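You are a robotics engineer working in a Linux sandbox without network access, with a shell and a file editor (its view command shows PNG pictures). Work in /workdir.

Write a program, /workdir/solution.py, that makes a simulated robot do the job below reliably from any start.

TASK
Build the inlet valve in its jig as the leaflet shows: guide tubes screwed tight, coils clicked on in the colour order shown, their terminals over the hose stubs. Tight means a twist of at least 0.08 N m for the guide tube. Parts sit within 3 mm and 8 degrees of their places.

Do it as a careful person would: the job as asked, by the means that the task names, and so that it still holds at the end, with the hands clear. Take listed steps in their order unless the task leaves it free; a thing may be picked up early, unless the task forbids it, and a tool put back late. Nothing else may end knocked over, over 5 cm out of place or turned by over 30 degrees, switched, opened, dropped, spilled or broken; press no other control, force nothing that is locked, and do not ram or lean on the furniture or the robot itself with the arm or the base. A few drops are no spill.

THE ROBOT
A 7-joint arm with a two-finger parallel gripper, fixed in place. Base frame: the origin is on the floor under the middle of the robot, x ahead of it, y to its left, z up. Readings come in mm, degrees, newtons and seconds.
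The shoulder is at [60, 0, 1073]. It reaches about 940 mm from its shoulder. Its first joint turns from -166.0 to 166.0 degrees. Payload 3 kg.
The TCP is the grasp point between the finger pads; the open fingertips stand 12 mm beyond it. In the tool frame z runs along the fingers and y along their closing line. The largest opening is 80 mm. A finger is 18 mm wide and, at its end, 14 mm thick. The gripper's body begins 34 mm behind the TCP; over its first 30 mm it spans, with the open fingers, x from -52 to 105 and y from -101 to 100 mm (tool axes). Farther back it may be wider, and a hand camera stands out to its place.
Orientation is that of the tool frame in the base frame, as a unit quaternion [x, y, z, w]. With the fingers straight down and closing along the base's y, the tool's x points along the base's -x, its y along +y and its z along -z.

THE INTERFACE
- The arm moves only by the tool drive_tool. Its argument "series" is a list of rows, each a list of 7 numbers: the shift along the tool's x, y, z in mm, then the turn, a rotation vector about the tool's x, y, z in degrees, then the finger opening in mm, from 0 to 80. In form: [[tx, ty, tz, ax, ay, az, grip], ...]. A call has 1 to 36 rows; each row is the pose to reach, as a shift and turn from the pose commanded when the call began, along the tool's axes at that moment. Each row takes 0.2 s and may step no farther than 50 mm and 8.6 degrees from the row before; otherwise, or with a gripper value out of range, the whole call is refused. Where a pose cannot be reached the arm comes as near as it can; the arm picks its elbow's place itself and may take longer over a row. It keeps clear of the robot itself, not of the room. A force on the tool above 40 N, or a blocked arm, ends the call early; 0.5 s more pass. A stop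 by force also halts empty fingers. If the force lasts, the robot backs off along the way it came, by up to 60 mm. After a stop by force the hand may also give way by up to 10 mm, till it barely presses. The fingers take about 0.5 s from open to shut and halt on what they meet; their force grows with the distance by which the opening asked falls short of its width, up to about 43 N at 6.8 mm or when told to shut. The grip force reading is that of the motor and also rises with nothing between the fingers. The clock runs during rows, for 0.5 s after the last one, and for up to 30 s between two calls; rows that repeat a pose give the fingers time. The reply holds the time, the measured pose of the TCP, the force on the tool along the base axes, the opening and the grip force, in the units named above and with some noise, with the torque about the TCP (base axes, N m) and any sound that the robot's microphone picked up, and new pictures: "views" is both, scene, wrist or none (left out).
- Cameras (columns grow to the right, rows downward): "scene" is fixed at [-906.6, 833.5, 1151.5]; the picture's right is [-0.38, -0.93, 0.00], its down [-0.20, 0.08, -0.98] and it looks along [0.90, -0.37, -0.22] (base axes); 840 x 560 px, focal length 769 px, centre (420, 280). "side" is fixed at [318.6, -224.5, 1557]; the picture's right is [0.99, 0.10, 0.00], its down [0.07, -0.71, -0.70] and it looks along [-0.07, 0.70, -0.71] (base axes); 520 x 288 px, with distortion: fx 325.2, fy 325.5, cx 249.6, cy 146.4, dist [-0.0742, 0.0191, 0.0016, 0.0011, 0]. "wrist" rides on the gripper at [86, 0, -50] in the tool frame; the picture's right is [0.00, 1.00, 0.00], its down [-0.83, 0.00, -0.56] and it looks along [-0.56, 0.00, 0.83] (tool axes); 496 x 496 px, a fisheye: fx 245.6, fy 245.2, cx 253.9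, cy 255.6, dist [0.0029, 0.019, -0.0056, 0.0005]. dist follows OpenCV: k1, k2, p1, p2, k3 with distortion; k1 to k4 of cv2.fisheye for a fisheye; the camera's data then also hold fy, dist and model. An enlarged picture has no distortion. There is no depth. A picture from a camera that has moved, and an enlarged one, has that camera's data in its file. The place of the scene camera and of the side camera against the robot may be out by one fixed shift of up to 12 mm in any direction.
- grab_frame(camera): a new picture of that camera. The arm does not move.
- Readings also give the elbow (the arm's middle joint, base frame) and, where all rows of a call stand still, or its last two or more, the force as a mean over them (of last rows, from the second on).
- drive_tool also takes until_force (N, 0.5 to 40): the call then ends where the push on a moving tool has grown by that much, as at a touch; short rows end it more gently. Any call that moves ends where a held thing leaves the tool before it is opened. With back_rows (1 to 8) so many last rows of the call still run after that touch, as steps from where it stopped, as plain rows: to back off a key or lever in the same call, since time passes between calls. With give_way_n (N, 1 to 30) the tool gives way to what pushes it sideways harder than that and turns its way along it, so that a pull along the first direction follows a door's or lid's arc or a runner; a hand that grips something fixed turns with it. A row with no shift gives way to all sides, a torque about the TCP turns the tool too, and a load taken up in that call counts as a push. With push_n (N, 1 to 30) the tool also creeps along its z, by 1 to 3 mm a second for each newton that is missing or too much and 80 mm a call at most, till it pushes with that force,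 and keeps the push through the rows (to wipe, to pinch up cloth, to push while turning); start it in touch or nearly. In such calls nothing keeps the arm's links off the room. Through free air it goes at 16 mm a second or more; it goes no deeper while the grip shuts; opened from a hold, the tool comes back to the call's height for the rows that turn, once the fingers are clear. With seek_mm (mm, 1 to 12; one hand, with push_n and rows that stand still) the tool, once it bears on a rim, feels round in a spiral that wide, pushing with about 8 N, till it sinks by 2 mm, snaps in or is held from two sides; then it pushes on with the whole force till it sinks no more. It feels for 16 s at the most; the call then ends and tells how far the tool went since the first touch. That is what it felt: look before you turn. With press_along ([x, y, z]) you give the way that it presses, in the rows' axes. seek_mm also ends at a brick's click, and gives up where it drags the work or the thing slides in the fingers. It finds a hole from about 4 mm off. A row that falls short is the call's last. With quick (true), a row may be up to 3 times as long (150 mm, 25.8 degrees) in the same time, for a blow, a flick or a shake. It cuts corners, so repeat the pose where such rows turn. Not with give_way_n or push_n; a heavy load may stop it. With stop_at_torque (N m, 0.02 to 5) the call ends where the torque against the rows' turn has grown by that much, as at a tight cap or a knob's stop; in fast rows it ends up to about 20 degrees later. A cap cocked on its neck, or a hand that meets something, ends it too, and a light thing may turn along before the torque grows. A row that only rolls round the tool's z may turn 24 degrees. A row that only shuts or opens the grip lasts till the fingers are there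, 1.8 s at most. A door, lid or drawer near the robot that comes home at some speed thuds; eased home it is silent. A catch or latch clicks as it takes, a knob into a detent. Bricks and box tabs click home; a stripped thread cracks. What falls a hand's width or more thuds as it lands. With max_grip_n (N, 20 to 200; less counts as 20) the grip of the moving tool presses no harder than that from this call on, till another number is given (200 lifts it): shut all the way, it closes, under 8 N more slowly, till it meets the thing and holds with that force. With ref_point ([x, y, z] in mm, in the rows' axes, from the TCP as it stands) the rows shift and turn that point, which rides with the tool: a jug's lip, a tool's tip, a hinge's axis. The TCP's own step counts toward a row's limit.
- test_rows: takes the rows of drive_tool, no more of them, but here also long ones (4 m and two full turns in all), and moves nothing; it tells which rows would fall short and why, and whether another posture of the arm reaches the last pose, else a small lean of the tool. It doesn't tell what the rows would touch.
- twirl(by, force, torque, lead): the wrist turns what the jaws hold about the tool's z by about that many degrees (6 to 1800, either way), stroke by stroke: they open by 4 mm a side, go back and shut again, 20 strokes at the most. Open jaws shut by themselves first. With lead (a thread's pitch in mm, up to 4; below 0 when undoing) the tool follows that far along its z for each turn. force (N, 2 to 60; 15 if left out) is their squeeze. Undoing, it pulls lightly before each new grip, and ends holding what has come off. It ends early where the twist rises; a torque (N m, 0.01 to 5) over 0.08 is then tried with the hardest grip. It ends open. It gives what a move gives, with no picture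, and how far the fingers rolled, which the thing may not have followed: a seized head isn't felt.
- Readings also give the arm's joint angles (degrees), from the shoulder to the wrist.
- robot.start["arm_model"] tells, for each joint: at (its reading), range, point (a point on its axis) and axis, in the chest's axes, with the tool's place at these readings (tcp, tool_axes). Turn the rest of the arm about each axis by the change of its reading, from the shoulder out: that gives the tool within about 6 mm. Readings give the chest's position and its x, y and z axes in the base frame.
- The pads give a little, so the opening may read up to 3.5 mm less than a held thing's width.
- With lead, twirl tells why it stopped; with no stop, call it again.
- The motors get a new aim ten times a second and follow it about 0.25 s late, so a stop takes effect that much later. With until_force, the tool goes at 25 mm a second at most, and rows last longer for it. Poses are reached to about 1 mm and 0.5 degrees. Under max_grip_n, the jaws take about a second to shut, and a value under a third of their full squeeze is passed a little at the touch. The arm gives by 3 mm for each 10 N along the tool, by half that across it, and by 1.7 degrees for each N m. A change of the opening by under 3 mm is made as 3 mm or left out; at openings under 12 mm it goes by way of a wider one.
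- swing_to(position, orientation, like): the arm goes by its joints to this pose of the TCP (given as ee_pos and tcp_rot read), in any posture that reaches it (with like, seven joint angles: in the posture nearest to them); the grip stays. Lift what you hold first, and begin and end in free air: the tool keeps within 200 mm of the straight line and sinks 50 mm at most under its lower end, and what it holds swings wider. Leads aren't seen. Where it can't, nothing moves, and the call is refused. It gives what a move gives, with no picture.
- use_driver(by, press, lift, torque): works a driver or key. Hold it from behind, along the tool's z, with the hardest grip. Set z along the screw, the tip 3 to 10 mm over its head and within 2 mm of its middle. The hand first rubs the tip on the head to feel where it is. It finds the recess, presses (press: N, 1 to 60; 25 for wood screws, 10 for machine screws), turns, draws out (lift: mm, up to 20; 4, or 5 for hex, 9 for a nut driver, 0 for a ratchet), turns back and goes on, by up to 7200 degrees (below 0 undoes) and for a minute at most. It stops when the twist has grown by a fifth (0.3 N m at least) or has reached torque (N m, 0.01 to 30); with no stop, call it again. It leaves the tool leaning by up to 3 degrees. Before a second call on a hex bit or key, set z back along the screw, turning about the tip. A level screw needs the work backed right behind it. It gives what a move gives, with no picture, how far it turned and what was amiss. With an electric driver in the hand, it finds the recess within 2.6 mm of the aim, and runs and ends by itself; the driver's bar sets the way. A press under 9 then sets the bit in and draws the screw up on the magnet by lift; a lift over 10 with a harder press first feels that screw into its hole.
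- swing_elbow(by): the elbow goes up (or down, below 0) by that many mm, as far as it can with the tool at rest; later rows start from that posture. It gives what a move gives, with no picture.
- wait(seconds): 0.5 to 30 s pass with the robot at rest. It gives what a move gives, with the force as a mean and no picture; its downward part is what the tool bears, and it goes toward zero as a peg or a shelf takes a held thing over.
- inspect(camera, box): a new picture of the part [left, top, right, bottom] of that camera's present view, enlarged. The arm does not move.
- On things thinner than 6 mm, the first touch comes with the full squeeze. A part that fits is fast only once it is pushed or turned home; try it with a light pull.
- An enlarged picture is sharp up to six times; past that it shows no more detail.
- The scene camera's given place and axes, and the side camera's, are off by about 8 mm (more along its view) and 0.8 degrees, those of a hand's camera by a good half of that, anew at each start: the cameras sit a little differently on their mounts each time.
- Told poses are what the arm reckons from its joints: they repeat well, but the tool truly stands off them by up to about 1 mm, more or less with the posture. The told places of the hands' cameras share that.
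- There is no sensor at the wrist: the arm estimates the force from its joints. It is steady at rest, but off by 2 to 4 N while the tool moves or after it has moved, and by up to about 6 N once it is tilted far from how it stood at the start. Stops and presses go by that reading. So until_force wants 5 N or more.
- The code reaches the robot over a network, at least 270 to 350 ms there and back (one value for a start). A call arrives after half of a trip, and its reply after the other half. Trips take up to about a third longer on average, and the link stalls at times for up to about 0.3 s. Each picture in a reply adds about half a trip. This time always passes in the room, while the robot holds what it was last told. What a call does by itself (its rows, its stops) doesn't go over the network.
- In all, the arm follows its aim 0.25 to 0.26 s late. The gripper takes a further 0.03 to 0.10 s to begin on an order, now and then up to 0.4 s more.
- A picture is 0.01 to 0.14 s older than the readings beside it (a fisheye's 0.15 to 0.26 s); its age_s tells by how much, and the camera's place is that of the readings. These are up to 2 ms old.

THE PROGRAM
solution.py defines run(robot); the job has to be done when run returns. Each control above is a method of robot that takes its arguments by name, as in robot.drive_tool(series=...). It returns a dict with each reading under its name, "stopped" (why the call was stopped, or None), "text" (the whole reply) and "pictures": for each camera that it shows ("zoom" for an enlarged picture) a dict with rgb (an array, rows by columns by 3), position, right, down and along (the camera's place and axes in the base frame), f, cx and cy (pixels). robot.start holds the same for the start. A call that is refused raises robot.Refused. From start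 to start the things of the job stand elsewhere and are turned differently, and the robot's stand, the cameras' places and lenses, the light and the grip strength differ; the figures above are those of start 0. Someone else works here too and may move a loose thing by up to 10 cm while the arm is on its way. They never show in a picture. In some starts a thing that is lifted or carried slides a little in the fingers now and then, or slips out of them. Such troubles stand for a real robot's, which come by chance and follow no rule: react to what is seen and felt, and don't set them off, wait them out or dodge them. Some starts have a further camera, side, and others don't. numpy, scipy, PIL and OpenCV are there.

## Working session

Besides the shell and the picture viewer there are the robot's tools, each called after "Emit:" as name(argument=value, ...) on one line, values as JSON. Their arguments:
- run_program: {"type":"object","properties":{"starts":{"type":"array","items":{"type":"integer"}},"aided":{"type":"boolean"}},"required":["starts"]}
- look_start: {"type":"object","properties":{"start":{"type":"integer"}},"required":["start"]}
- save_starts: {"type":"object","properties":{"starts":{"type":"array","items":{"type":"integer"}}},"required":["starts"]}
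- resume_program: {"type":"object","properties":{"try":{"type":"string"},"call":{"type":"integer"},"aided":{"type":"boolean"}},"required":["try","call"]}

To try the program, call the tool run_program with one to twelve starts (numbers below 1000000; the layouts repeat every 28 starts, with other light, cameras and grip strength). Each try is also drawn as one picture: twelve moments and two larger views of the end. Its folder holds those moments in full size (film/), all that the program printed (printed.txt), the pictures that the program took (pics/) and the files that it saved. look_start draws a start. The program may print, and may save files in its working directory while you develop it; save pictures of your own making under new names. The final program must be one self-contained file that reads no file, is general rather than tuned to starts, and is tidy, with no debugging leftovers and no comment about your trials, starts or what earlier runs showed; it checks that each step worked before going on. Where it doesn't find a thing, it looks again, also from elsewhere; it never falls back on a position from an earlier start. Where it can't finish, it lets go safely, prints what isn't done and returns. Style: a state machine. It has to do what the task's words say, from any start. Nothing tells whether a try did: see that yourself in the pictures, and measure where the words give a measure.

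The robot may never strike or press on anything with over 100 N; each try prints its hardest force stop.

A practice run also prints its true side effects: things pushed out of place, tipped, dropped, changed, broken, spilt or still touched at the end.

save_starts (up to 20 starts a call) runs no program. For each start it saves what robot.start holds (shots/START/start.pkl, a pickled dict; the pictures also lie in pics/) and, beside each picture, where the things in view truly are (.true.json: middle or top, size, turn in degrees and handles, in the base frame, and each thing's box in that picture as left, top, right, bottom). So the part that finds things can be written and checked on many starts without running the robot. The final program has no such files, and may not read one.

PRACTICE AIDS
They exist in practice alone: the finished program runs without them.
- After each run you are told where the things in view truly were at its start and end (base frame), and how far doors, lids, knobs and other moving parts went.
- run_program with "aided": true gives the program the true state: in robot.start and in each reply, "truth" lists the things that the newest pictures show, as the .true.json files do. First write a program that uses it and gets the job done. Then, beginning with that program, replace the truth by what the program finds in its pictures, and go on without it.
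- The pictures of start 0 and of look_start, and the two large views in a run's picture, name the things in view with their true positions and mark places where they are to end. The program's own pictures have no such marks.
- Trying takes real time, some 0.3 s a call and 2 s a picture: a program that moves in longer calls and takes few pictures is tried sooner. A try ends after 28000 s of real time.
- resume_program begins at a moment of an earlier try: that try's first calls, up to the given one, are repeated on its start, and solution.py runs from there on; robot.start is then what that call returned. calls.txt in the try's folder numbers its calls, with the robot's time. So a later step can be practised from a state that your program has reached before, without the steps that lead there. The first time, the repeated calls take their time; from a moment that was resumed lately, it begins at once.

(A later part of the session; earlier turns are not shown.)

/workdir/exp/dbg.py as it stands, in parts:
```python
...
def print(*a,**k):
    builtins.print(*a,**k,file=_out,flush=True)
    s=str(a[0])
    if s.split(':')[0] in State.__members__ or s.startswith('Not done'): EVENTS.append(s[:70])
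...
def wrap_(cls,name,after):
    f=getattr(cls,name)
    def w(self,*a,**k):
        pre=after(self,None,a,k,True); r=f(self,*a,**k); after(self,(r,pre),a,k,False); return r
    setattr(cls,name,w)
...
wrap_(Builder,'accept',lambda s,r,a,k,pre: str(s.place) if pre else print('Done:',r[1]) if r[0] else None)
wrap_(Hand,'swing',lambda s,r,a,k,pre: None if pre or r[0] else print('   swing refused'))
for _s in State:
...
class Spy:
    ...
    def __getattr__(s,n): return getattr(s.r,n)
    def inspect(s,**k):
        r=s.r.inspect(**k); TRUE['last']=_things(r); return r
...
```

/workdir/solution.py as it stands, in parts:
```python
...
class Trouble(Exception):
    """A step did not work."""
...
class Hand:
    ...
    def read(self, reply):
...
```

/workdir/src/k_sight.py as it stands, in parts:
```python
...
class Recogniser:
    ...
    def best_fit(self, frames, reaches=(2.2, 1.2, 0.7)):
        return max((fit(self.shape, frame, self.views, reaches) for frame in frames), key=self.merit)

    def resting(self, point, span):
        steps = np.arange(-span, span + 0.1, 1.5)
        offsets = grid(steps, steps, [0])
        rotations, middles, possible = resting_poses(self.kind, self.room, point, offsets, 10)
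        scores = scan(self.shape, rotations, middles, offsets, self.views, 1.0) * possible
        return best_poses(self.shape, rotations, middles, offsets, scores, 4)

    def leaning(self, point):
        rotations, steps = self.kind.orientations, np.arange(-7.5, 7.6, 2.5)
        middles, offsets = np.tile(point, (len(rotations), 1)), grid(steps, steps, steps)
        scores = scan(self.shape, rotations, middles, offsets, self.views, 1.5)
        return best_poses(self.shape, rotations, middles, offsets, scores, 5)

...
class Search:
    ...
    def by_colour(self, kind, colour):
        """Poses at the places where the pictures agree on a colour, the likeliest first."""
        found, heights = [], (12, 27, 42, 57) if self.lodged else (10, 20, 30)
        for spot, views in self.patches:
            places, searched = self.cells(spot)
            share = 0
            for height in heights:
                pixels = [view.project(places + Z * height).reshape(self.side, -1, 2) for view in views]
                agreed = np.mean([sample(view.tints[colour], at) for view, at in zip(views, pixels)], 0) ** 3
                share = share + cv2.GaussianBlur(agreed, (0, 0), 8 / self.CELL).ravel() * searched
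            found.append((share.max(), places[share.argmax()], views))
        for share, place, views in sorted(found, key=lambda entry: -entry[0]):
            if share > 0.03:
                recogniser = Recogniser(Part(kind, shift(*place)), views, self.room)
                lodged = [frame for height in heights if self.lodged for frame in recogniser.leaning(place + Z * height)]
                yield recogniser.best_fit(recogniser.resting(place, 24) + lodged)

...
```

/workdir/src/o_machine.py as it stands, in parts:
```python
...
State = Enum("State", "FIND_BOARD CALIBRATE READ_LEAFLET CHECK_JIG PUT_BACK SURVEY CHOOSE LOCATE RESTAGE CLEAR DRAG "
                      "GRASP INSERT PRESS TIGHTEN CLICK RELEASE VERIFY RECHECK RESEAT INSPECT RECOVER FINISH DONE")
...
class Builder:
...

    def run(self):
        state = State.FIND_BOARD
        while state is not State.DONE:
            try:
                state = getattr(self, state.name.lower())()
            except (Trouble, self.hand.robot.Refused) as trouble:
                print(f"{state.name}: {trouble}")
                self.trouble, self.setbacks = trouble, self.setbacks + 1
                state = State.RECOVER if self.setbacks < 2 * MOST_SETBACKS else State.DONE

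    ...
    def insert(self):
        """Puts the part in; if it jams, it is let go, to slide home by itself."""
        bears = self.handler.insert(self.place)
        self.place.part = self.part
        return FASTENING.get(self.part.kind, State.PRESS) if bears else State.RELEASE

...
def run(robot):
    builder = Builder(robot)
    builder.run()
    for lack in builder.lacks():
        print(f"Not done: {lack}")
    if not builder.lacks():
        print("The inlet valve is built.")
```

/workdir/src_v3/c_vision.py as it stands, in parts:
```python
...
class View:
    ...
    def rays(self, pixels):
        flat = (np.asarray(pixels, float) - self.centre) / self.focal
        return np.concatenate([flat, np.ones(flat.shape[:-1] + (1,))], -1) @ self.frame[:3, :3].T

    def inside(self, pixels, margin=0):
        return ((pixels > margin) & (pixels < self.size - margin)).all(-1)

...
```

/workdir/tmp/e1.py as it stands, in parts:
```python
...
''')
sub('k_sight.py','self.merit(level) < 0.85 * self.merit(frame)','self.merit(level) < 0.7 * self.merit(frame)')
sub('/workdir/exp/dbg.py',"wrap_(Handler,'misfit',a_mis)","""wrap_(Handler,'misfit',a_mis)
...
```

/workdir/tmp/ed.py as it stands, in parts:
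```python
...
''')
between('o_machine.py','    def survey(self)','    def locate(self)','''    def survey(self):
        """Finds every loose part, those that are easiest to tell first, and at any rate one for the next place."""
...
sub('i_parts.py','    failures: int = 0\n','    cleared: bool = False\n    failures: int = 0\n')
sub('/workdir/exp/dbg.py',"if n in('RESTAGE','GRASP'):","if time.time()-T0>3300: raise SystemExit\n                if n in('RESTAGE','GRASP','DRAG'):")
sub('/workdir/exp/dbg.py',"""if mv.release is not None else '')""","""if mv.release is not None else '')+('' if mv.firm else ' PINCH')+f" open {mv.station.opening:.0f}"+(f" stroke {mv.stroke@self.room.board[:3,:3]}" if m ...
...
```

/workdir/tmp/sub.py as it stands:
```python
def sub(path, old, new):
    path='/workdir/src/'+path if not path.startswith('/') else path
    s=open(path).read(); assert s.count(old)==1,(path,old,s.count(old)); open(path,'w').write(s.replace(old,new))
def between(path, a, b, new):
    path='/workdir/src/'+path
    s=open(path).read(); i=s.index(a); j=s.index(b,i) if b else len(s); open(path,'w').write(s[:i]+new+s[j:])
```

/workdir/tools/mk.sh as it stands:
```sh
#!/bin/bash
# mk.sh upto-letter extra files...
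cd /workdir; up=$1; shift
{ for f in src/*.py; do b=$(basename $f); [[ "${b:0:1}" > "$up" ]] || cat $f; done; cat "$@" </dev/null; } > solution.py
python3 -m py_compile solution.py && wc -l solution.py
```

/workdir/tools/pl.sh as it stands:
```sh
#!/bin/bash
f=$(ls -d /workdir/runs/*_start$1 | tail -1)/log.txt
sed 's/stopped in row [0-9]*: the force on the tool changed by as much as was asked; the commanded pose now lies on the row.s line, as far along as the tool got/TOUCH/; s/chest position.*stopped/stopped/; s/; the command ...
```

```bash
cd /workdir; sed -n '1,42p;108,404p' src/j_plan.py
```

```text
# ---------------------------------------------------------------------------------------------------------------------
# Planning
# ---------------------------------------------------------------------------------------------------------------------

APPROACH, LIFT, DRAG = 45.0, 50.0, 35.0
FAR = 3000.0
FLOORS = [box((-FAR, FAR), (-FAR, FAR), (-200, -BOARD_THICKNESS)), box((-350, 350), (-130, 130), (-100, 0))]
RACK = box((-306, -154), (-13.5, 13.5), (-9, 8))
JIG = [*(box(xs, (-33, 33), (-9, 8)) for xs in ((-113, -105), (105, 113))),
       *(box(xs, ys, (-9, 8)) for xs in ((-105, -89), (-14, 14), (89, 105)) for ys in ((-33, -25), (25, 33)))]
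BODY_CORE = [box((-105, 105), (-25, 25), (-9, 2.2)), drum(10.1, -75, 75).placed(pose(turn(Y * 90), (0, 0, 12.5))),
             drum(15, 0, 33, INLET_X), *(drum(16, 0, SEAT_FLOOR, x) for x in SEAT_XS),
             *(drum(6.3, 0, 42.5).placed(pose(turn(X * 90), (x, 0, 12.2))) for x in SEAT_XS)]
BODY_BORES = [drum(13.5, 0, INLET_RIM, INLET_X), *(drum(16, 0, SEAT_RIM, x) for x in SEAT_XS)]
LEAFLET_SOLID = box((-218, 218), (-4, 310), (-170, 1.5))
LEAFLET_ZONE = [box((-400, 300), (260, 500), (0, 260)), box((-400, 300), (170, 500), (0, 130))]
BACK_OF_TABLE = box((-FAR, FAR), (370, FAR), (-20, 180))


@dataclass
class Station:
    """A tool pose with the posture that reaches it and the finger opening to have there."""
    tool: np.ndarray
    posture: np.ndarray
    opening: float = OPEN


@dataclass
class Move:
    """A way to move a part from its pose, beginning at a station.

    It is gripped at a width, firmly or by a mere pinch, and set down at the tilt release if it isn't to go into the
    valve; or it is dragged by a stroke.
    """
    frame: np.ndarray
    station: Station
    width: float = 0.0
    release: np.ndarray = None
    firm: bool = True
    stroke: np.ndarray = None



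def backed(tools, distance):
    return tools @ shift(z=-distance)


def raised(tools, height):
    return shift(z=height) @ tools


def lowest(tools, spheres):
    """The height of the lowest of some spheres that ride with each tool pose."""
    return (tools[:, 2, :3] @ spheres[:, :3].T - spheres[:, 3]).min(1) + tools[:, 2, 3]


def tightness(margin):
    return np.where(margin < 0, np.inf, 2.0 * np.exp(-np.maximum(margin, 0) / 3))


class Planner:
    """Chooses grips, places and ways that keep the hand and the arm clear."""

    def __init__(self, hand, room):
        self.hand, self.room, self.kinematics = hand, room, hand.kinematics
        self.shunned, self.taken_spots = [], []
        self.finger_margin = FINGER_MARGIN
        self.load = np.zeros((0, 4))
        self.chance = np.random.default_rng(0)

    def margins(self, tools, openings, without=None):
        """By how much the fingers and the hand are clear at each pose."""
        solids = self.room.solids(without)
        margins = (tool_clearance(solids, tools, HAND_POINTS) - HAND_MARGIN) / 3
        openings = np.broadcast_to(openings, len(tools))
        for opening in np.unique(openings):
            same = (openings == opening) & (margins >= 0)
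            if same.any():
                fingers = tool_clearance(solids, tools[same], finger_points(opening)) - self.finger_margin
                margins[same] = np.minimum(margins[same], fingers)
        return margins

    def reach(self, tools, near=None):
        """The best posture for each pose and its cost, infinite if there is none."""
        postures, costs = self.kinematics.solutions(tools)
        clear = arm_clearance(self.kinematics, self.room.solids(), postures.reshape(-1, 7)).reshape(costs.shape)
        travel = np.abs(postures - (self.hand.posture if near is None else near)).max(2)
        folded = np.maximum(postures[..., 3] - 135, 0) / 15 * (0.3 + np.abs(np.sin(np.radians(postures[..., 4]))))
        costs = np.where(clear > ARM_MARGIN, 0.4 * costs + travel / 250 + np.exp(-clear / 20) + folded, np.inf)
        for posture in self.shunned:
            costs[(np.abs(postures - posture) < [12, 20, 30, 8, 30, 25, 40]).all(2)] = np.inf
        rows, best = np.arange(len(tools)), costs.argmin(1)
        return postures[rows, best], costs[rows, best]

    def workable(self, tools, widths, without, near=None):
        """Cost, posture and finger opening for working at each pose, coming and going by straight moves."""
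        costs, openings = np.full(len(tools), np.inf), np.zeros(len(tools))
        for k, spare in enumerate(SPARE_OPENINGS):
            margins = self.margins(tools, widths + spare, without)
            for way in (backed(tools, APPROACH / 3), backed(tools, APPROACH * 2 / 3), backed(tools, APPROACH),
                        raised(tools, LIFT / 2), raised(tools, LIFT)):
                free = margins >= 0
                margins[free] = np.minimum(margins[free], self.margins(way[free], widths[free] + spare, without) + 1)
            cost = tightness(margins) + 0.8 * k
            openings, costs = np.where(cost < costs, widths + spare, openings), np.minimum(cost, costs)
        postures, free = np.zeros((len(tools), 7)), np.isfinite(costs)
        if free.any():
            postures[free], effort = self.reach(tools[free], near)
            for way in (backed(tools[free], APPROACH), raised(tools[free], LIFT)):
                there, arrived = self.kinematics.converge(way, postures[free], 8, relax=False)
                effort = np.where(arrived, effort + 0.2 * self.kinematics.strain(there)[0], np.inf)
            costs[free] += effort
        return costs, postures, openings

    def cheapest(self, tools, widths, costs, without, wanted, near=None, batch=120, batches=25):
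        """Works through poses by rising cost till enough are workable; gives their indices, costs and stations."""
        found = []
        order = np.argsort(costs)[:np.isfinite(costs).sum()]
        for start in range(0, min(len(order), batch * batches), batch):
            index = order[start:start + batch]
            extra, postures, openings = self.workable(tools[index], widths[index], without, near)
            found += [(k, costs[k] + cost, Station(tools[k], posture, opening))
                      for k, cost, posture, opening in zip(index, extra, postures, openings) if np.isfinite(cost)]
            if sum(cost < costs[index[-1]] + 2.5 for _, cost, _ in found) >= wanted:
                break
        return sorted(found, key=lambda entry: entry[1])

    def top_grasp(self, part):
        """The move that takes a standing part straight from above, or None."""
        grips, frame = part.kind.top_grips, part.kind.twins(part.frame)[0]
        found = self.cheapest(frame @ grips.tools, grips.widths, grips.costs, part, 1)
        return Move(frame, found[0][2], grips.widths[0]) if found else None

    def at_valve(self, tools, opening, without=None):
        """The best of some poses at the valve, where the fingers have little room: its index and its station."""
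        postures, costs = self.reach(tools)
        costs += tightness(self.margins(tools, opening, without) + 2)
        k = costs.argmin()
        if np.isinf(costs[k]):
            raise Trouble("the hand can't get at the valve")
        return k, Station(tools[k], postures[k], opening)

    def free_spots(self, part):
        """Places on the board with room for a part, and their costs."""
        spots = carry(self.room.board, grid(np.arange(-320, 321, 40), [-108, -80, 70, 104], [0]))
        others = self.room.things(part) + [drum(30, -50, 50).placed(shift(*spot)) for spot in self.taken_spots[-3:]]
        room = np.minimum(nearest(others, spots + 4 * Z), nearest(others, spots + 30 * Z))
        out = np.linalg.norm((spots - self.kinematics.shoulder)[:, :2], axis=1)
        costs = (np.exp((35 - room) / 15) + np.linalg.norm(spots - part.middle, axis=1) / 500
                 + np.linalg.norm(spots - self.room.board[:3, 3], axis=1) / 700)
        keep = (room > 30) & (out > 350) & (out < 720)
        return spots[keep], costs[keep]

    def put_downs(self, part, held, width, release, near=None):
        """Costs and stations at which a part, held at the given pose in the tool's frame, is on the board."""
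        spots, spot_costs = self.free_spots(part)
        centred = shift(*-carry(release, part.kind.shape.middle)[:2]) @ release @ inverse(held)
        tools = np.array([shift(*spot) @ spin(yaw) @ centred for spot in spots for yaw in range(0, 360, 20)])
        tools = tools.reshape(-1, 4, 4)
        outward = unit((tools[:, :3, 3] - self.kinematics.shoulder) * [1, 1, 0])
        lean, lie = (np.einsum("ij,ij->i", frames[:, :3, 2], outward) for frames in (tools, tools @ held))
        costs = np.repeat(spot_costs, 18) + 0.5 * (1 - lean) + 0.7 * (1 + lie)
        costs[self.margins_on_floors(tools) < 0] = np.inf
        found = self.cheapest(tools, np.full(len(tools), width), costs, part, 8, near, batches=6)
        return [(cost, station) for _, cost, station in found]

    def margins_on_floors(self, tools):
        return tool_clearance(self.room.floors(), tools, HAND_CORNERS) - HAND_MARGIN

    def restaging(self, part, frame, grips, release):
        """The cheapest move by which a part can be taken up and let go on the board at a given tilt, or None."""
        pads = with_radius(grid([-PAD_HALF, PAD_HALF], [-20, 20], [FINGER_TIP]))
        for tilt, floor in ((frame, self.room.floor(frame[:3, 3]) - BOARD_THICKNESS), (release, 0)):
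            tools = tilt @ grips.tools
            grips = grips[(tools[:, 2, 2] < -0.2) & (np.abs(tools[:, 2, 1]) < 0.5) & (lowest(tools, pads) > floor)]
        grips = grips[tool_clearance(self.room.floors(), frame @ grips.tools, pads) > FINGER_MARGIN]
        picks, puts = frame @ grips.tools, release @ grips.tools
        above = lowest(puts, HAND_CORNERS) - HAND_MARGIN
        costs = (grips.costs + tightness(lowest(puts, pads) - FINGER_MARGIN) + 3 * np.abs(puts[:, 2, 1])
                 + tightness((above + BOARD_THICKNESS) / 6) + tightness(self.margins_on_floors(picks) / 3)
                 + 1.5 * ((1 + picks[:, 2, 2]) ** 2 + (1 + puts[:, 2, 2]) ** 2))
        plans, tried = [], []
        for k, cost, station in self.cheapest(picks, grips.widths, costs, part, 12):
            if len(plans) >= 3 or len(tried) >= 12:
                break
            if all(gap(station.tool, other)[1] > 5 or gap(station.tool, other)[0] > 6 for other in tried):
                tried.append(station.tool)
                found = self.put_downs(part, inverse(grips.tools[k]), grips.widths[k], release, station.posture)
                if found:
                    plans.append((cost + found[0][0], Move(frame, station, grips.widths[k], release)))
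        return min(plans, key=lambda plan: plan[0])[1] if plans else None

    def progress(self, part):
        """A move that takes a standing part to the valve or brings another nearer to standing, or None."""
        kind = part.kind
        twins = kind.twins(part.frame)
        flips = kind.flips(twins[0])
        if not flips:
            return self.top_grasp(part)
        moves = (self.restaging(part, frame, kind.grips, kind.release(rest, frame, slack))
                 for fewer, rest in kind.rests if fewer < flips for slack in sorted({0, kind.slack}) for frame in twins)
        return next(filter(None, moves), None)

    def clearing(self, part):
        """A move that takes a part as it lies to a free place, or None."""
        kind = part.kind
        frame = kind.twins(part.frame)[0]
        tilt = kind.resting(frame[:3, :3])
        if move := self.restaging(part, frame, kind.grips, tilt):
            return move
        grips, solids = pinches(kind.shape, frame), self.room.solids(part)
        clear = np.zeros(len(grips))
        for width in np.unique(grips.widths):
            same = grips.widths == width
            clear[same] = tool_clearance(solids, frame @ grips.tools[same], pad_corners(width + SPARE_OPENINGS[-1]))
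        move = self.restaging(part, frame, grips[clear > self.finger_margin].both_ways(), tilt)
        return move and replace(move, firm=False)

    def dragging(self, part):
        """A stroke of the shut fingertips over a part toward the open, each time a somewhat other one, or None."""
        room, points = self.room, carry(part.frame, part.kind.shape.hull)
        things, strokes = room.things(part), turn(np.arange(0, 360, 30)[:, None] * Z) @ X * DRAG
        merits = [sum(nearest(things + room.floors(), points + share * stroke + 3 * Z).min() for share in (0.2, 0.5, 1))
                  + nearest(things, part.middle + stroke) / 4 - max(room.beyond_rim(part.middle + stroke), 0) / 10
                  for stroke in strokes]
        top = points[points[:, 2] > points[:, 2].max() - 1].mean(0)
        choices = grid(range(0, 360, 15), (-20, 0, 20), (-5, 0, 5), (-10, 0, 10))
        tools = np.array([pose(turn(Z * yaw) @ DOWN @ turn(Y * lean), top) @ shift(x, y, -FINGER_TIP)
                          for yaw, lean, x, y in choices])
        for stroke in strokes[self.chance.permutation(np.argsort(merits)[-4:])]:
            ways = (backed(tools, APPROACH / 2), *(shift(*share * stroke) @ tools for share in (0, 0.3, 0.6, 1)))
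            costs = tightness(np.min([self.margins(way, 0.0, part) for way in ways], 0) + 1)
            costs += np.abs(choices[:, 1:]) @ [0.03, 0.1, 0.05] + self.chance.random(len(costs))
            best = np.argsort(costs)[:60]
            postures, efforts = self.reach(tools[best])
            k = (costs[best] + efforts).argmin()
            if np.isfinite(costs[best[k]] + efforts[k]):
                return Move(part.frame, Station(tools[best[k]], postures[k], 0.0), stroke=stroke)
        return None

    def promising(self, part, held, stations):
        """The first of some put-down stations from which the work with the part can go on, else the very first."""
        tried = []
        for station in stations:
            if len(tried) < 8 and all(max(gap(station.tool, other)) > 45 for other in tried):
                tried.append(station.tool)
                landed = part.kind.toppled(station.tool @ held, self.room.board[2, 3])
                if self.progress(Part(part.kind, landed)):
                    return station
        return stations[0]

    def viewpoints(self, point, distance, without=None):
        """Tool poses from which the hand camera has a free sight of a point, with postures, costs and directions."""
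        out = heading(point - self.kinematics.shoulder)
        choices = grid([distance, 1.3 * distance], np.arange(-180, 180, 30), [8, 22, 36, 50])
        tools = np.array([self.hand.aimed(point, far, out + yaw, pitch) for far, yaw, pitch in choices])
        sights = unit((tools @ self.hand.camera)[:, :3, 3] - point)
        lines = point + sights[:, None] * np.arange(20, distance, 10)[:, None]
        free_sight = clearance(self.room.things(without), lines, np.zeros(lines.shape[1]))
        postures, costs = self.reach(tools)
        costs += 0.6 * (choices[:, 0] > distance) + np.clip(20 - free_sight, 0, None) / 8 + (choices[:, 2] / 70) ** 2
        costs[self.margins(tools, self.hand.grip) < 5] = np.inf
        return tools, postures, costs, sights

    def swings(self, start, end, ample):
        """The stations at which to break a way by the joints so that no swing strays far, or None if it isn't clear.

        Away from its ends, the way has to keep an ample distance from all things.
        """
        postures = np.linspace(start.posture, end.posture, int(np.abs(end.posture - start.posture).max() / 2.5) + 3)
        tools = self.kinematics.forward(postures)[2]
        solids, spheres = self.room.solids(), np.concatenate([hand_points(self.hand.opening), self.load])
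        margins = np.minimum(tool_clearance(solids, tools, spheres), arm_clearance(self.kinematics, solids, postures))
        way = tools[:, :3, 3]
        from_ends = np.linalg.norm(way[:, None] - way[[0, -1]], axis=2)
        if (margins < np.minimum((margins[[0, -1]] - 2 + 0.15 * from_ends).min(1), ample)).any():
            return None
        stray = np.linalg.norm(np.cross(way - way[0], unit(way[-1] - way[0])), axis=1).max()
        if stray < 150 and way[:, 2].min() > way[[0, -1], 2].min() - 35:
            return [end]
        return [Station(tools[k], postures[k]) for k in np.arange(1, 4) * len(tools) // 4] + [end]

    def routes(self, goal):
        """Clear ways to a station as lists of stations, the most direct first."""
        here = Station(self.hand.tool, self.hand.posture)

        def near(station, tool):
            postures, arrived = self.kinematics.converge(tool[None], station.posture[None])
            return Station(tool, postures[0]) if arrived[0] else None

        def between(height):
            posture = (here.posture + goal.posture) / 2
            tool = self.kinematics.forward(posture)[2][0]
            tool = pose(aligning(tool[:3, 2], -Z) @ tool[:3, :3], (here.tool[:3, 3] + goal.tool[:3, 3]) / 2)
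            tool[2, 3] = self.room.board[2, 3] + height
            return near(Station(tool, posture), tool)

        def over(station, height):
            inward = unit((self.kinematics.shoulder - station.tool[:3, 3]) * [1, 1, 0])
            return near(station, moved(station.tool, (Z + 0.3 * inward) * height))

        def plain():
            yield [goal]
            for height in (60, 130):
                up, down = over(here, height), over(goal, height)
                middle = between(100 + height)
                yield from ([up, goal], [down, goal], [middle, goal], [up, down, goal], [up, middle, down, goal])

        def detours():
            up, down = over(here, 60), over(goal, 60)
            for _ in range(80):
                posture = np.clip(self.chance.normal((here.posture + goal.posture) / 2, 25), self.kinematics.low + 5,
                                  self.kinematics.high - 5)
                aside = Station(self.kinematics.forward(posture)[2][0], posture)
                if 150 < aside.tool[2, 3] - self.room.board[2, 3] < 450:
                    yield list(filter(None, (up, aside, down, goal)))

        for candidates, ample in ((plain(), 25), (plain(), 12), (detours(), 18)):
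            for route in filter(all, candidates):
                legs = list(takewhile(bool, (self.swings(*ends, ample) for ends in zip([here] + route, route))))
                if len(legs) == len(route):
                    yield sum(legs, [])

    def travel(self, tool, posture):
        """Takes the hand and its load to a pose."""
        goal = Station(tool, self.kinematics.converge(tool[None], posture[None], 12, relax=False)[0][0])
        for _ in range(2):
            for route in self.routes(goal):
                before = self.hand.reply
                if all(self.hand.swing(station.tool, station.posture) and not self.hand.stopped for station in route):
                    return
                if self.hand.reply is not before:
                    break
            else:
                break
        self.shunned.append(posture)
        raise NoWay("the arm finds no clear way")
```

```bash
cd /workdir; python3 - <<'EOF'
import sys; sys.path.insert(0,'tmp')
from sub import *
sub('k_sight.py','''                lodged = [frame for height in heights if self.lodged for frame in recogniser.leaning(place + Z * height)]
                yield recogniser.best_fit(recogniser.resting(place, 24) + lodged)''','''                lodged = [recogniser.leaning(place + Z * height) for height in heights if self.lodged]
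                yield recogniser.best_fit(sum(lodged, recogniser.resting(place, 24)))''')
sub('o_machine.py','''    def run(self):
        state = State.FIND_BOARD
''','''    def run(self):
        """Goes from state to state; a refused call or a fit with nothing to go on counts as a Trouble."""
        state = State.FIND_BOARD
''')
sub('o_machine.py','except (Trouble, self.hand.robot.Refused) as trouble:','except (Trouble, self.hand.robot.Refused, ValueError) as trouble:')
EOF
tools/mk.sh z; awk 'length>120{print FILENAME":"FNR": "length}' src/*.py; python3 - <<'EOF'
import ast,collections,re
src=open('/workdir/solution.py').read(); t=ast.parse(src)
uses=collections.Counter(); defs=set()
for n in ast.walk(t):
    if isinstance(n,ast.Name):
        if isinstance(n.ctx,ast.Load): uses[n.id]+=1
        else: defs.add(n.id)
    elif isinstance(n,ast.Attribute):
        if isinstance(n.ctx,ast.Load): uses[n.attr]+=1
        else: defs.add(n.attr)
    elif isinstance(n,(ast.FunctionDef,ast.ClassDef)): defs.add(n.name)
    elif isinstance(n,ast.alias): defs.add(n.asname or n.name)
print('unused',sorted(d for d in defs if not uses[d]))
for f in ast.walk(t):
    if isinstance(f,ast.FunctionDef):
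        st={n.id for n in ast.walk(f) if isinstance(n,ast.Name) and isinstance(n.ctx,ast.Store)}|{a.arg for a in f.args.args}
        ld={n.id for n in ast.walk(f) if isinstance(n,ast.Name) and isinstance(n.ctx,ast.Load)}
        u=st-ld-{'_','self'}
        if u: print(f.name,u)
print([l for l in src.splitlines() if '#' in l and not l.startswith('# ---')])
print(re.findall(r'\n\n\n\n+.*',src))
EOF
grep -n "rays(" solution.py tools/*.py exp/dbg.py
```

```text
2655 solution.py
unused ['_', '__getitem__', '__init__', '__len__', '__post_init__', '__str__', 'check_jig', 'choose', 'click', 'find_board', 'finish', 'put_back', 'recheck', 'recover', 'reseat', 'survey', 'verify']
['# Poses', '# Shapes', '# Pictures and model fitting', "# The arm's kinematics", "# The things of the job. The board's frame has its origin in the middle of its top, x away from the inlet and y away", "# from the hose stubs; the valve body shares it. A part's frame has its origin under its middle and z up when fitted.", '# Finding the board', '# Clearances', '# The robot', '# The kinds of parts and the ways to hold them', '# Planning', '# Recognising parts', '# Looking about', '# Handling parts', '# The state machine']
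[]
solution.py:278:    def rays(self, pixels):
```

```bash
cd /workdir; python3 - <<'EOF'
import sys; sys.path.insert(0,'tmp')
from sub import *
between('c_vision.py','    def rays(self, pixels):','    def inside(','')
EOF
tools/mk.sh z; python3 - <<'EOF'
import ast,collections
t=ast.parse(open('/workdir/solution.py').read())
at=collections.Counter(n.attr for n in ast.walk(t) if isinstance(n,ast.Attribute) and isinstance(n.ctx,ast.Load))
for c in ast.walk(t):
    if isinstance(c,ast.ClassDef):
        names=[f.name for f in c.body if isinstance(f,ast.FunctionDef)]+[f.target.id for f in c.body if isinstance(f,ast.AnnAssign)]+[n.attr for n in ast.walk(c) if isinstance(n,ast.Attribute) and isinstance(n.ctx,ast.Store)]
        u=[n for n in set(names) if not at[n] and not n.startswith('__')]
        if u: print(c.name,u)
top=[n.name for n in t.body if isinstance(n,(ast.FunctionDef,ast.ClassDef))]+[x.id for n in t.body if isinstance(n,ast.Assign) for tg in n.targets for x in ast.walk(tg) if isinstance(x,ast.Name)]
print('dups',[k for k,v in collections.Counter(top).items() if v>1])
calls=collections.Counter(n.func.id for n in ast.walk(t) if isinstance(n,ast.Call) and isinstance(n.func,ast.Name))
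print('never called',[n.name for n in t.body if isinstance(n,ast.FunctionDef) and not calls[n.name]])
EOF
rm -rf src_v4; cp -r src src_v4; tools/mk.sh z exp/dbg.py
```

```text
2651 solution.py
Builder ['find_board', 'check_jig', 'choose', 'verify', 'put_back', 'recheck', 'finish', 'recover', 'reseat', 'survey', 'click']
dups []
never called ['run']
2746 solution.py
```

Emit:
run_program(starts=[142,166,167,153,160,131], aided=true)

```text
start 142: the program ran to its end; ended at 1713 s after 782 calls; force stops 0; side effects: none; picture: runs/032_start142/film.png
truly, at the start (base frame, mm): diaphragm middle [383.0, 291.0, 764.0], turned 121.0 degrees; plunger middle [587.0, 528.0, 768.0], turned -57.0 degrees; diaphragm middle [570.0, 354.0, 764.0], turned -148.0 degrees; plunger middle [400.0, 460.0, 768.0], turned 97.0 degrees; diaphragm middle [505.0, 615.0, 750.0], turned 86.0 degrees; plunger middle [392.0, 336.0, 768.0], turned 2.0 degrees; inlet strainer middle [352.0, 162.0, 753.0], turned -42.0 degrees; guide tube middle [471.0, 5.0, 767.0], turned -158.0 degrees; red coil middle [569.0, 227.0, 769.0], turned 21.0 degrees; guide tube middle [498.0, -139.0, 753.0], turned -167.0 degrees; blue coil middle [370.0, -21.0, 769.0], turned -103.0 degrees; guide tube middle [393.0, 105.0, 767.0], turned 5.0 degrees; green coil middle [414.0, 398.0, 769.0], turned 62.0 degrees; inlet valve body middle [491.0, 250.0, 778.0], turned -90.0 degrees; inlet valve board middle [500.0, 250.0, 751.0], turned -90.0 degrees; inlet valve leaflet middle [768.0, 317.0, 873.0], turned -92.0 degrees
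truly, at the end (base frame, mm): diaphragm middle [500.0, 275.0, 786.0], turned 124.0 degrees; diaphragm middle [500.0, 225.0, 786.0], turned -179.0 degrees; diaphragm middle [500.0, 175.0, 786.0], turned 8.0 degrees; inlet strainer middle [500.0, 325.0, 801.0], turned 91.0 degrees; guide tube middle [500.0, 225.0, 808.0], turned -106.0 degrees; red coil middle [492.0, 275.0, 816.0], turned -90.0 degrees; guide tube middle [500.0, 175.0, 808.0], turned 87.0 degrees; blue coil middle [492.0, 225.0, 816.0], turned -89.0 degrees; guide tube middle [500.0, 275.0, 808.0], turned 113.0 degrees; green coil middle [492.0, 175.0, 816.0], turned -90.0 degrees; inlet valve body middle [491.0, 250.0, 778.0], turned -90.0 degrees; inlet valve board middle [500.0, 250.0, 751.0], turned -90.0 degrees; inlet valve leaflet middle [768.0, 317.0, 873.0], turned -92.0 degrees
truly, parts that move: orange gun brake knob turns from 0 (shut) to 180 (open) degrees: 0 at the start, 0 to 0 on the way, 0 at the end; orange gun hub turns from 0 (shut) to 360 (open) degrees: -0 at the start, -0 to -0 on the way, -0 at the end
real 1062 cpu 143 MB 497 pics 183 feels 1 not done 0 [] 0 ['slid'] 1

start 166: the program ran to its end; ended at 2034 s after 963 calls; force stops 0; side effects: none; picture: runs/032_start166/film.png
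truly, at the start (base frame, mm): diaphragm middle [152.0, 415.0, 750.0], turned 136.0 degrees; plunger middle [251.0, 598.0, 768.0], turned -170.0 degrees; diaphragm middle [111.0, 835.0, 754.0], turned -69.0 degrees; plunger middle [164.0, 475.0, 768.0], turned -153.0 degrees; diaphragm middle [67.0, 542.0, 764.0], turned -163.0 degrees; plunger middle [276.0, 585.0, 768.0], turned 155.0 degrees; inlet strainer middle [258.0, 357.0, 767.0], turned -32.0 degrees; guide tube middle [404.0, 504.0, 767.0], turned 78.0 degrees; red coil middle [521.0, 295.0, 769.0], turned 19.0 degrees; guide tube middle [544.0, 218.0, 753.0], turned -30.0 degrees; blue coil middle [379.0, 177.0, 755.0], turned -5.0 degrees; guide tube middle [640.0, 320.0, 753.0], turned -98.0 degrees; green coil middle [592.0, 433.0, 756.0], turned 89.0 degrees; inlet valve body middle [276.0, 489.0, 778.0], turned -45.0 degrees; inlet valve board middle [283.0, 495.0, 751.0], turned -45.0 degrees
truly, at the end (base frame, mm): diaphragm middle [265.0, 513.0, 786.0], turned 107.0 degrees; plunger middle [300.0, 478.0, 802.0], turned 161.0 degrees; diaphragm middle [336.0, 442.0, 786.0], turned 166.0 degrees; plunger middle [336.0, 442.0, 802.0], turned 180.0 degrees; diaphragm middle [300.0, 478.0, 786.0], turned -177.0 degrees; plunger middle [265.0, 513.0, 802.0], turned 144.0 degrees; inlet strainer middle [229.0, 548.0, 801.0], turned -44.0 degrees; guide tube middle [265.0, 513.0, 808.0], turned 60.0 degrees; red coil middle [259.0, 507.0, 816.0], turned -45.0 degrees; guide tube middle [300.0, 477.0, 808.0], turned 21.0 degrees; blue coil middle [295.0, 472.0, 816.0], turned -46.0 degrees; guide tube middle [335.0, 442.0, 808.0], turned -4.0 degrees; green coil middle [330.0, 437.0, 816.0],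 turned -45.0 degrees; inlet valve body middle [276.0, 489.0, 778.0], turned -45.0 degrees; inlet valve board middle [283.0, 495.0, 751.0], turned -45.0 degrees; inlet valve leaflet middle [451.0, 742.0, 873.0], turned -44.0 degrees
truly, parts that move: orange gun brake knob turns from 0 (shut) to 180 (open) degrees: 0 at the start, 0 to 0 on the way, 0 at the end; orange gun hub turns from 0 (shut) to 360 (open) degrees: -0 at the start, -0 to -0 on the way, -0 at the end; orange gun tape guide turns from 0 (shut) to 38 (open) degrees: -0.2 at the start, -0.2 to -0.2 on the way, -0.2 at the end
real 1200 cpu 186 MB 476 pics 217 feels 1 not done 0 [] 0 ['slid'] 4

start 167: the program ran to its end; ended at 1769 s after 831 calls; force stops 0; side effects: none; picture: runs/032_start167/film.png
truly, at the start (base frame, mm): diaphragm middle [491.0, 194.0, 764.0], turned 118.0 degrees; plunger middle [373.0, 233.0, 768.0], turned 39.0 degrees; diaphragm middle [462.0, 512.0, 764.0], turned 147.0 degrees; plunger middle [649.0, 582.0, 745.0], turned 42.0 degrees; diaphragm middle [625.0, 416.0, 764.0], turned -10.0 degrees; plunger middle [574.0, 358.0, 768.0], turned -32.0 degrees; inlet strainer middle [355.0, 600.0, 753.0], turned -145.0 degrees; guide tube middle [386.0, 311.0, 767.0], turned -145.0 degrees; red coil middle [600.0, 293.0, 769.0], turned -102.0 degrees; guide tube middle [528.0, 134.0, 767.0], turned 48.0 degrees; blue coil middle [598.0, 164.0, 769.0], turned 69.0 degrees; guide tube middle [327.0, 86.0, 753.0], turned 64.0 degrees; green coil middle [447.0, 110.0, 769.0], turned -107.0 degrees; inlet valve body middle [491.0, 350.0, 778.0], turned -90.0 degrees; inlet valve board middle [500.0, 350.0, 751.0], turned -90.0 degrees
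truly, at the end (base frame, mm): diaphragm middle [500.0, 325.0, 786.0], turned 135.0 degrees; diaphragm middle [500.0, 275.0, 786.0], turned 120.0 degrees; diaphragm middle [500.0, 375.0, 786.0], turned 5.0 degrees; inlet strainer middle [500.0, 425.0, 801.0], turned -90.0 degrees; guide tube middle [500.0, 375.0, 808.0], turned 124.0 degrees; red coil middle [492.0, 375.0, 816.0], turned -90.0 degrees; guide tube middle [500.0, 325.0, 808.0], turned -58.0 degrees; blue coil middle [492.0, 324.0, 816.0], turned -90.0 degrees; guide tube middle [500.0, 275.0, 808.0], turned 52.0 degrees; green coil middle [492.0, 274.0, 816.0], turned -90.0 degrees; inlet valve body middle [491.0, 350.0, 778.0], turned -90.0 degrees; inlet valve board middle [500.0, 350.0, 751.0], turned -90.0 degrees; inlet valve leaflet middle [765.0, 341.0, 873.0], turned -93.0 degrees
truly, parts that move: orange gun brake knob turns from 0 (shut) to 180 (open) degrees: 0 at the start, 0 to 0 on the way, 0 at the end
real 1119 cpu 151 MB 504 pics 191 feels 2 not done 0 [] 0 [] 0

start 153: the program ran to its end; ended at 1839 s after 856 calls; force stops 0; side effects: none; picture: runs/032_start153/film.png
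truly, at the start (base frame, mm): diaphragm middle [197.0, 444.0, 750.0], turned 66.0 degrees; plunger middle [88.0, 564.0, 754.0], turned -136.0 degrees; diaphragm middle [445.0, 531.0, 764.0], turned 115.0 degrees; plunger middle [47.0, 695.0, 768.0], turned 62.0 degrees; diaphragm middle [248.0, 499.0, 764.0], turned -150.0 degrees; plunger middle [70.0, 708.0, 768.0], turned -70.0 degrees; inlet strainer middle [187.0, 706.0, 767.0], turned -178.0 degrees; guide tube middle [295.0, 696.0, 767.0], turned 23.0 degrees; red coil middle [408.0, 293.0, 769.0], turned -39.0 degrees; guide tube middle [320.0, 391.0, 767.0], turned -40.0 degrees; blue coil middle [597.0, 252.0, 756.0], turned 33.0 degrees; guide tube middle [393.0, 621.0, 767.0], turned -38.0 degrees; green coil middle [498.0, 421.0, 769.0], turned -42.0 degrees
truly, at the end (base frame, mm): diaphragm middle [371.0, 477.0, 786.0], turned 28.0 degrees; diaphragm middle [336.0, 512.0, 786.0], turned 128.0 degrees; diaphragm middle [301.0, 547.0, 786.0], turned -153.0 degrees; inlet strainer middle [265.0, 583.0, 801.0], turned 134.0 degrees; guide tube middle [371.0, 477.0, 808.0], turned 179.0 degrees; red coil middle [295.0, 542.0, 816.0], turned -45.0 degrees; guide tube middle [336.0, 512.0, 808.0], turned -7.0 degrees; blue coil middle [331.0, 507.0, 816.0], turned -45.0 degrees; guide tube middle [301.0, 547.0, 808.0], turned -173.0 degrees; green coil middle [366.0, 471.0, 816.0], turned -45.0 degrees; inlet valve body middle [312.0, 524.0, 778.0], turned -45.0 degrees; inlet valve board middle [318.0, 530.0, 751.0], turned -45.0 degrees; inlet valve leaflet middle [558.0, 706.0, 873.0], turned -48.0 degrees
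truly, parts that move: orange gun brake knob turns from 0 (shut) to 180 (open) degrees: 0 at the start, 0 to 0 on the way, 0 at the end; orange gun hub turns from 0 (shut) to 360 (open) degrees: -0 at the start, -0 to -0 on the way, -0 at the end
real 1123 cpu 159 MB 472 pics 197 feels 0 not done 0 [] 0 [] 0

start 160: the program ran to its end; ended at 1903 s after 860 calls; force stops 0; side effects: none; picture: runs/032_start160/film.png
truly, at the start (base frame, mm): diaphragm middle [337.0, 590.0, 764.0], turned -14.0 degrees; plunger middle [218.0, 426.0, 745.0], turned 138.0 degrees; diaphragm middle [122.0, 680.0, 764.0], turned -7.0 degrees; plunger middle [392.0, 636.0, 768.0], turned -82.0 degrees; diaphragm middle [76.0, 755.0, 764.0], turned -45.0 degrees; plunger middle [245.0, 778.0, 768.0], turned 16.0 degrees; inlet strainer middle [230.0, 711.0, 767.0], turned 11.0 degrees; guide tube middle [621.0, 405.0, 767.0], turned -25.0 degrees; red coil middle [534.0, 417.0, 769.0], turned -44.0 degrees; guide tube middle [308.0, 384.0, 767.0], turned -84.0 degrees; blue coil middle [413.0, 279.0, 769.0], turned -135.0 degrees; guide tube middle [310.0, 313.0, 753.0], turned -81.0 degrees; green coil middle [573.0, 342.0, 769.0], turned 63.0 degrees; inlet valve body middle [312.0, 524.0, 778.0], turned -45.0 degrees
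truly, at the end (base frame, mm): diaphragm middle [301.0, 548.0, 786.0], turned -7.0 degrees; plunger middle [372.0, 478.0, 802.0], turned -19.0 degrees; diaphragm middle [337.0, 513.0, 786.0], turned -51.0 degrees; diaphragm middle [372.0, 478.0, 786.0], turned -75.0 degrees; plunger middle [337.0, 513.0, 802.0], turned -23.0 degrees; inlet strainer middle [266.0, 583.0, 801.0], turned -45.0 degrees; guide tube middle [337.0, 513.0, 808.0], turned -163.0 degrees; red coil middle [296.0, 543.0, 816.0], turned -45.0 degrees; guide tube middle [301.0, 548.0, 808.0], turned -127.0 degrees; blue coil middle [331.0, 507.0, 816.0], turned -45.0 degrees; guide tube middle [372.0, 477.0, 808.0], turned 32.0 degrees; green coil middle [367.0, 472.0, 816.0], turned -45.0 degrees; inlet valve body middle [313.0, 524.0, 778.0], turned -45.0 degrees; inlet valve board middle [318.0, 530.0, 751.0], turned -45.0 degrees; inlet valve leaflet middle [538.0, 732.0, 873.0], turned -61.0 degrees
truly, parts that move: orange gun brake knob turns from 0 (shut) to 180 (open) degrees: 0 at the start, 0 to 0 on the way, 0 at the end
real 1155 cpu 151 MB 472 pics 194 feels 2 not done 0 [] 0 ['RESTAGE: the arm finds no clear way', 'RESTAGE: the arm finds no clear way', 'RESTAGE: the arm finds no clear way', 'RESTAGE: the arm finds no clear way'] 4

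start 131: the program ran to its end; ended at 1790 s after 818 calls; force stops 0; side effects: none; picture: runs/032_start131/film.png
truly, at the start (base frame, mm): diaphragm middle [503.0, -138.0, 764.0], turned 24.0 degrees; plunger middle [585.0, 9.0, 754.0], turned -140.0 degrees; diaphragm middle [630.0, -42.0, 764.0], turned 149.0 degrees; plunger middle [677.0, -163.0, 768.0], turned -136.0 degrees; diaphragm middle [782.0, -171.0, 764.0], turned -98.0 degrees; plunger middle [865.0, -64.0, 768.0], turned -34.0 degrees; inlet strainer middle [856.0, 83.0, 753.0], turned -15.0 degrees; guide tube middle [604.0, -263.0, 767.0], turned -13.0 degrees; red coil middle [669.0, -235.0, 769.0], turned 96.0 degrees; guide tube middle [428.0, -372.0, 767.0], turned -38.0 degrees; blue coil middle [403.0, -431.0, 769.0], turned 130.0 degrees; guide tube middle [450.0, -179.0, 767.0], turned 143.0 degrees; green coil middle [349.0, -321.0, 769.0], turned -148.0 degrees; inlet valve body middle [595.0, -171.0, 778.0], turned -135.0 degrees; inlet valve board middle [601.0, -177.0, 751.0], turned -135.0 degrees
truly, at the end (base frame, mm): diaphragm middle [619.0, -160.0, 786.0], turned 41.0 degrees; plunger middle [583.0, -195.0, 802.0], turned -162.0 degrees; diaphragm middle [584.0, -195.0, 786.0], turned 117.0 degrees; plunger middle [619.0, -159.0, 802.0], turned -128.0 degrees; diaphragm middle [548.0, -230.0, 786.0], turned -119.0 degrees; plunger middle [548.0, -230.0, 802.0], turned -60.0 degrees; inlet strainer middle [654.0, -124.0, 801.0], turned 46.0 degrees; guide tube middle [619.0, -160.0, 808.0], turned 141.0 degrees; red coil middle [613.0, -154.0, 816.0], turned -134.0 degrees; guide tube middle [548.0, -230.0, 808.0], turned 93.0 degrees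; blue coil middle [578.0, -190.0, 816.0], turned -135.0 degrees; guide tube middle [583.0, -195.0, 808.0], turned 125.0 degrees; green coil middle [542.0, -225.0, 816.0], turned -135.0 degrees; inlet valve body middle [595.0, -171.0, 778.0], turned -135.0 degrees; inlet valve board middle [601.0, -177.0, 751.0], turned -135.0 degrees; inlet valve leaflet middle [868.0, -298.0, 873.0], turned -138.0 degrees
truly, parts that move: orange gun brake knob turns from 0 (shut) to 180 (open) degrees: 0 at the start, 0 to 0 on the way, 0 at the end; orange gun hub turns from 0 (shut) to 360 (open) degrees: -0 at the start, -0 to -0 on the way, -0 at the end
real 1114 cpu 144 MB 475 pics 190 feels 4 not done 0 [] 0 ['slid'] 1
```

```bash
cd /workdir; W=190 tools/pl.sh 160 | grep -n -B8 -A12 "no clear way" | grep -v -E "^[0-9]+-   (body|refit|in hand)" | head -120
```

```text
87-   pressed 12 [24.98  0.67 34.38] []
89-   misfit [0.4 0.6] [0.2  0.13 0.31] [-0.  -0.6  5.1] 2 sup 0.72 credit 0.72
90-Done: plunger on seat 2
91-[760] RESTAGE plunger [   3.  -144.2   -9. ] tilt 90 lean 24 w 10 to tilt 0 open 24 (real 500)
92-   swing refused
93-   swing refused
94-   swing refused
95:RESTAGE: the arm finds no clear way
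96-[770] RECOVER  (real 503)
97-   locate  plunger [   3.  -144.2   -9. ] -> True [   2.6 -144.4   -9. ] tilt 90 sup [0.59] #107
98-[781] RESTAGE plunger [   2.6 -144.4   -9. ] tilt 90 lean 24 w 10 to tilt 0 open 24 (real 509)
101-      [823] stop: TOUCH | heard None F [-0.5 -0.7  2.4] at [  -8.2 -115.6   22.9] open 8.4 {}
102-   locate  plunger [  -0.2 -107.6   14. ] -> True [  -0.9 -108.5   14. ] tilt 0 sup [0.69] #112
103-[836] GRASP plunger [  -0.9 -108.5   14. ] tilt 0 lean 0 w 10 open 24 (real 535)
107-   inserted [-0.04  0.12  0.52] F [-0.6, 0.7, 5.7]
--
125-      [1086] stop: the twist at the wrist rose to the torque asked for | heard None F [ 0.8  0.6 -0.3] at [-24.4  -0.3  70.1] open 24.6 {'fingers rolled': 345.0, 'strokes': 5}
127-   misfit [0.1 0.1] [ 0.01 -0.01  0.13] [ 0.1  0.  -1.4] 2 sup 0.81 credit 0.81
128-Done: guide tube on seat 1
129-[1098] RESTAGE guide tube [ 148.5 -159.1   -1.4] tilt 102 lean 24 w 15 to tilt 0 open 21 (real 713)
130-   swing refused
131-   swing refused
132-   swing refused
133:RESTAGE: the arm finds no clear way
134-[1115] RECOVER  (real 719)
135-   locate  guide tube [ 148.5 -159.1   -1.4] -> True [ 148.  -159.    -1.4] tilt 102 sup [0.55] #133
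136-[1131] RESTAGE guide tube [302.7 125.4  12.6] tilt 102 lean 34 w 15 to tilt 0 open 29 (real 727)
139-      [1176] stop: TOUCH | heard None F [ 0.  -0.8  2.3] at [  -5.9 -115.3   42.1] open 14.0 {}
140-   locate  guide tube [   0.1 -108.1   27.1] -> True [  -0.3 -108.7   27.1] tilt 0 sup [0.69] #138
141-[1190] GRASP guide tube [  -0.3 -108.7   27.1] tilt 0 lean 0 w 15 open 29 (real 757)
145-   inserted [0.22 0.28 5.02] F [-1.8, -0.4, 5.2]
--
147-      [1321] stop: the twist at the wrist rose to the torque asked for | heard None F [ 0.3  1.1 -0.7] at [25.6  0.2 70.1] open 24.6 {'fingers rolled': 355.0, 'strokes': 5}
149-   misfit [0.3 0.1] [0.22 0.09 0.14] [ 0.1 -0.1 11. ] 2 sup 0.77 credit 0.77
150-Done: guide tube on seat 2
151-[1334] RESTAGE guide tube [ 148.  -159.    -1.4] tilt 102 lean 24 w 15 to tilt 0 open 21 (real 859)
152-   swing refused
153-   swing refused
154-   swing refused
155:RESTAGE: the arm finds no clear way
156-[1352] RECOVER  (real 863)
157-   locate  guide tube [ 148.  -159.    -1.4] -> True [ 148.4 -158.9   -1.4] tilt 102 sup [0.52] #147
158-[1366] RESTAGE guide tube [ 148.4 -158.9   -1.4] tilt 102 lean 34 w 15 to tilt 0 open 21 (real 870)
159-   swing refused
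160-   swing refused
161-   swing refused
162:RESTAGE: the arm finds no clear way
163-[1379] RECOVER  (real 874)
164-   locate  guide tube [ 148.4 -158.9   -1.4] -> True [ 148.2 -159.1   -1.4] tilt 102 sup [0.55] #149
165-[1393] RESTAGE guide tube [ 148.2 -159.1   -1.4] tilt 102 lean 34 w 15 to tilt 0 open 21 (real 881)
167-   swing refused
168-   swing refused
169-   swing refused
170-   swing refused
171-   swing refused
172-   swing refused
173-   swing refused
```

```bash
cd /workdir; W=190 tools/pl.sh 160 | sed -n 165,195p; ls runs/032_start160; grep -i -h "refus" runs/032_start160/calls.txt | head -30 | cut -c1-330; grep -c "swing refused" runs/0[23]*/log.txt | grep -v ":0"
```

```text
[1393] RESTAGE guide tube [ 148.2 -159.1   -1.4] tilt 102 lean 34 w 15 to tilt 0 open 21 (real 881)
   refit 2 [0.45 0.44 0.44] 0.6 [0.53 0.58] #151
   swing refused
   swing refused
   swing refused
   swing refused
   swing refused
   swing refused
   swing refused
   in hand -0.5 -0.0 sup 0.76 open 13.8 #152
      [1448] stop: TOUCH | heard None F [0.2 0.  1.7] at [ -47.6 -116.9   36.3] open 13.8 {}
   locate  guide tube [ -40.2 -107.9   27.1] -> True [ -40.5 -108.    27.1] tilt 0 sup [0.7] #154
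[1463] GRASP guide tube [ -40.5 -108.    27.1] tilt 0 lean 0 w 15 open 29 (real 912)
   refit 2 [ 0.09 -0.06 -0.07] 0.0 [0.77 0.7 ] #156
   body [-0.27  0.14 -0.38] -0.05 0.57 2 #158
   in hand -0.1 -0.0 sup 0.62 open 14.3 #159
   inserted [-0.08  0.39  4.72] F [-0.7, 0.3, 4.0]
[1510] TIGHTEN  (real 934)
      [1595] stop: the twist at the wrist rose to the torque asked for | heard None F [0.2 0.4 0.7] at [75.1 -0.1 69.2] open 24.6 {'fingers rolled': 356.0, 'strokes': 5}
   body [-0.18 -0.46 -0.2 ] -0.04 0.52 2 #161
   misfit [0.4 0.2] [0.24 0.11 0.31] [ 0.1  0.2 -0.9] 2 sup 0.68 credit 0.68
Done: guide tube on seat 3
[1608] GRASP coil [231.9  72.8  15.5] tilt 0 lean 0 w 33 open 47 (real 999)
   refit 2 [ 0.29 -0.17 -0.17] 0.0 [0.69 0.64] #163
   body [-0.02 -0.09  0.31] 0.01 0.57 2 #165
   in hand -0.4 0.0 sup 0.62 open 32.1 #166
   inserted [-0.13  0.36  0.99] F [0.3, 0.5, 4.2]
[1656] CLICK  (real 1020)
      [1660] stop: TOUCH | heard snap F [ 0.9 -0.5  3.3] at [-24.6   0.1  75.6] open 32.1 {}
   pressed 26 [-24.98   0.17  46.09] ['snap']
   body [-0.01 -0.17 -0.07] -0.04 0.51 2 #168
calls.txt
film
film.png
log.pkl
log.txt
pics
printed.txt
solution.py
runs/022_start86/log.txt:5
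runs/024_start56/log.txt:14
runs/024_start57/log.txt:4
runs/024_start59/log.txt:2
runs/025_start63/log.txt:4
runs/025_start64/log.txt:2
runs/026_start69/log.txt:11
runs/026_start71/log.txt:2
runs/027_start76/log.txt:4
runs/027_start77/log.txt:2
runs/027_start78/log.txt:15
runs/027_start80/log.txt:6
runs/027_start81/log.txt:28
runs/028_start94/log.txt:7
runs/028_start96/log.txt:32
runs/029_start100/log.txt:16
runs/029_start107/log.txt:2
runs/029_start110/log.txt:11
runs/029_start97/log.txt:6
runs/030_start111/log.txt:3
runs/030_start114/log.txt:5
runs/030_start138/log.txt:11
runs/031_start114/log.txt:5
runs/031_start120/log.txt:2
runs/031_start125/log.txt:6
runs/031_start139/log.txt:6
runs/032_start142/log.txt:4
runs/032_start153/log.txt:6
runs/032_start160/log.txt:19
runs/032_start166/log.txt:11
runs/032_start167/log.txt:4
```

```bash
cd /workdir; python3 - <<'EOF'
import sys; sys.path.insert(0,'tmp')
from sub import *
sub('/workdir/exp/dbg.py',"""wrap_(Hand,'swing',lambda s,r,a,k,pre: None if pre or r[0] else print('   swing refused'))""","")
sub('/workdir/exp/dbg.py',"""    def inspect(s,**k):""","""    def swing_to(s,**k):
        try: return s.r.swing_to(**k)
        except s.r.Refused as e:
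            print('   swing refused',CTX['b'].hand.posture.round(),'->',np.round(k['like']),np.round(k['position']),str(e)[:160]); raise
    def inspect(s,**k):""")
EOF
tools/mk.sh z exp/dbg.py
```

```text
2750 solution.py
```

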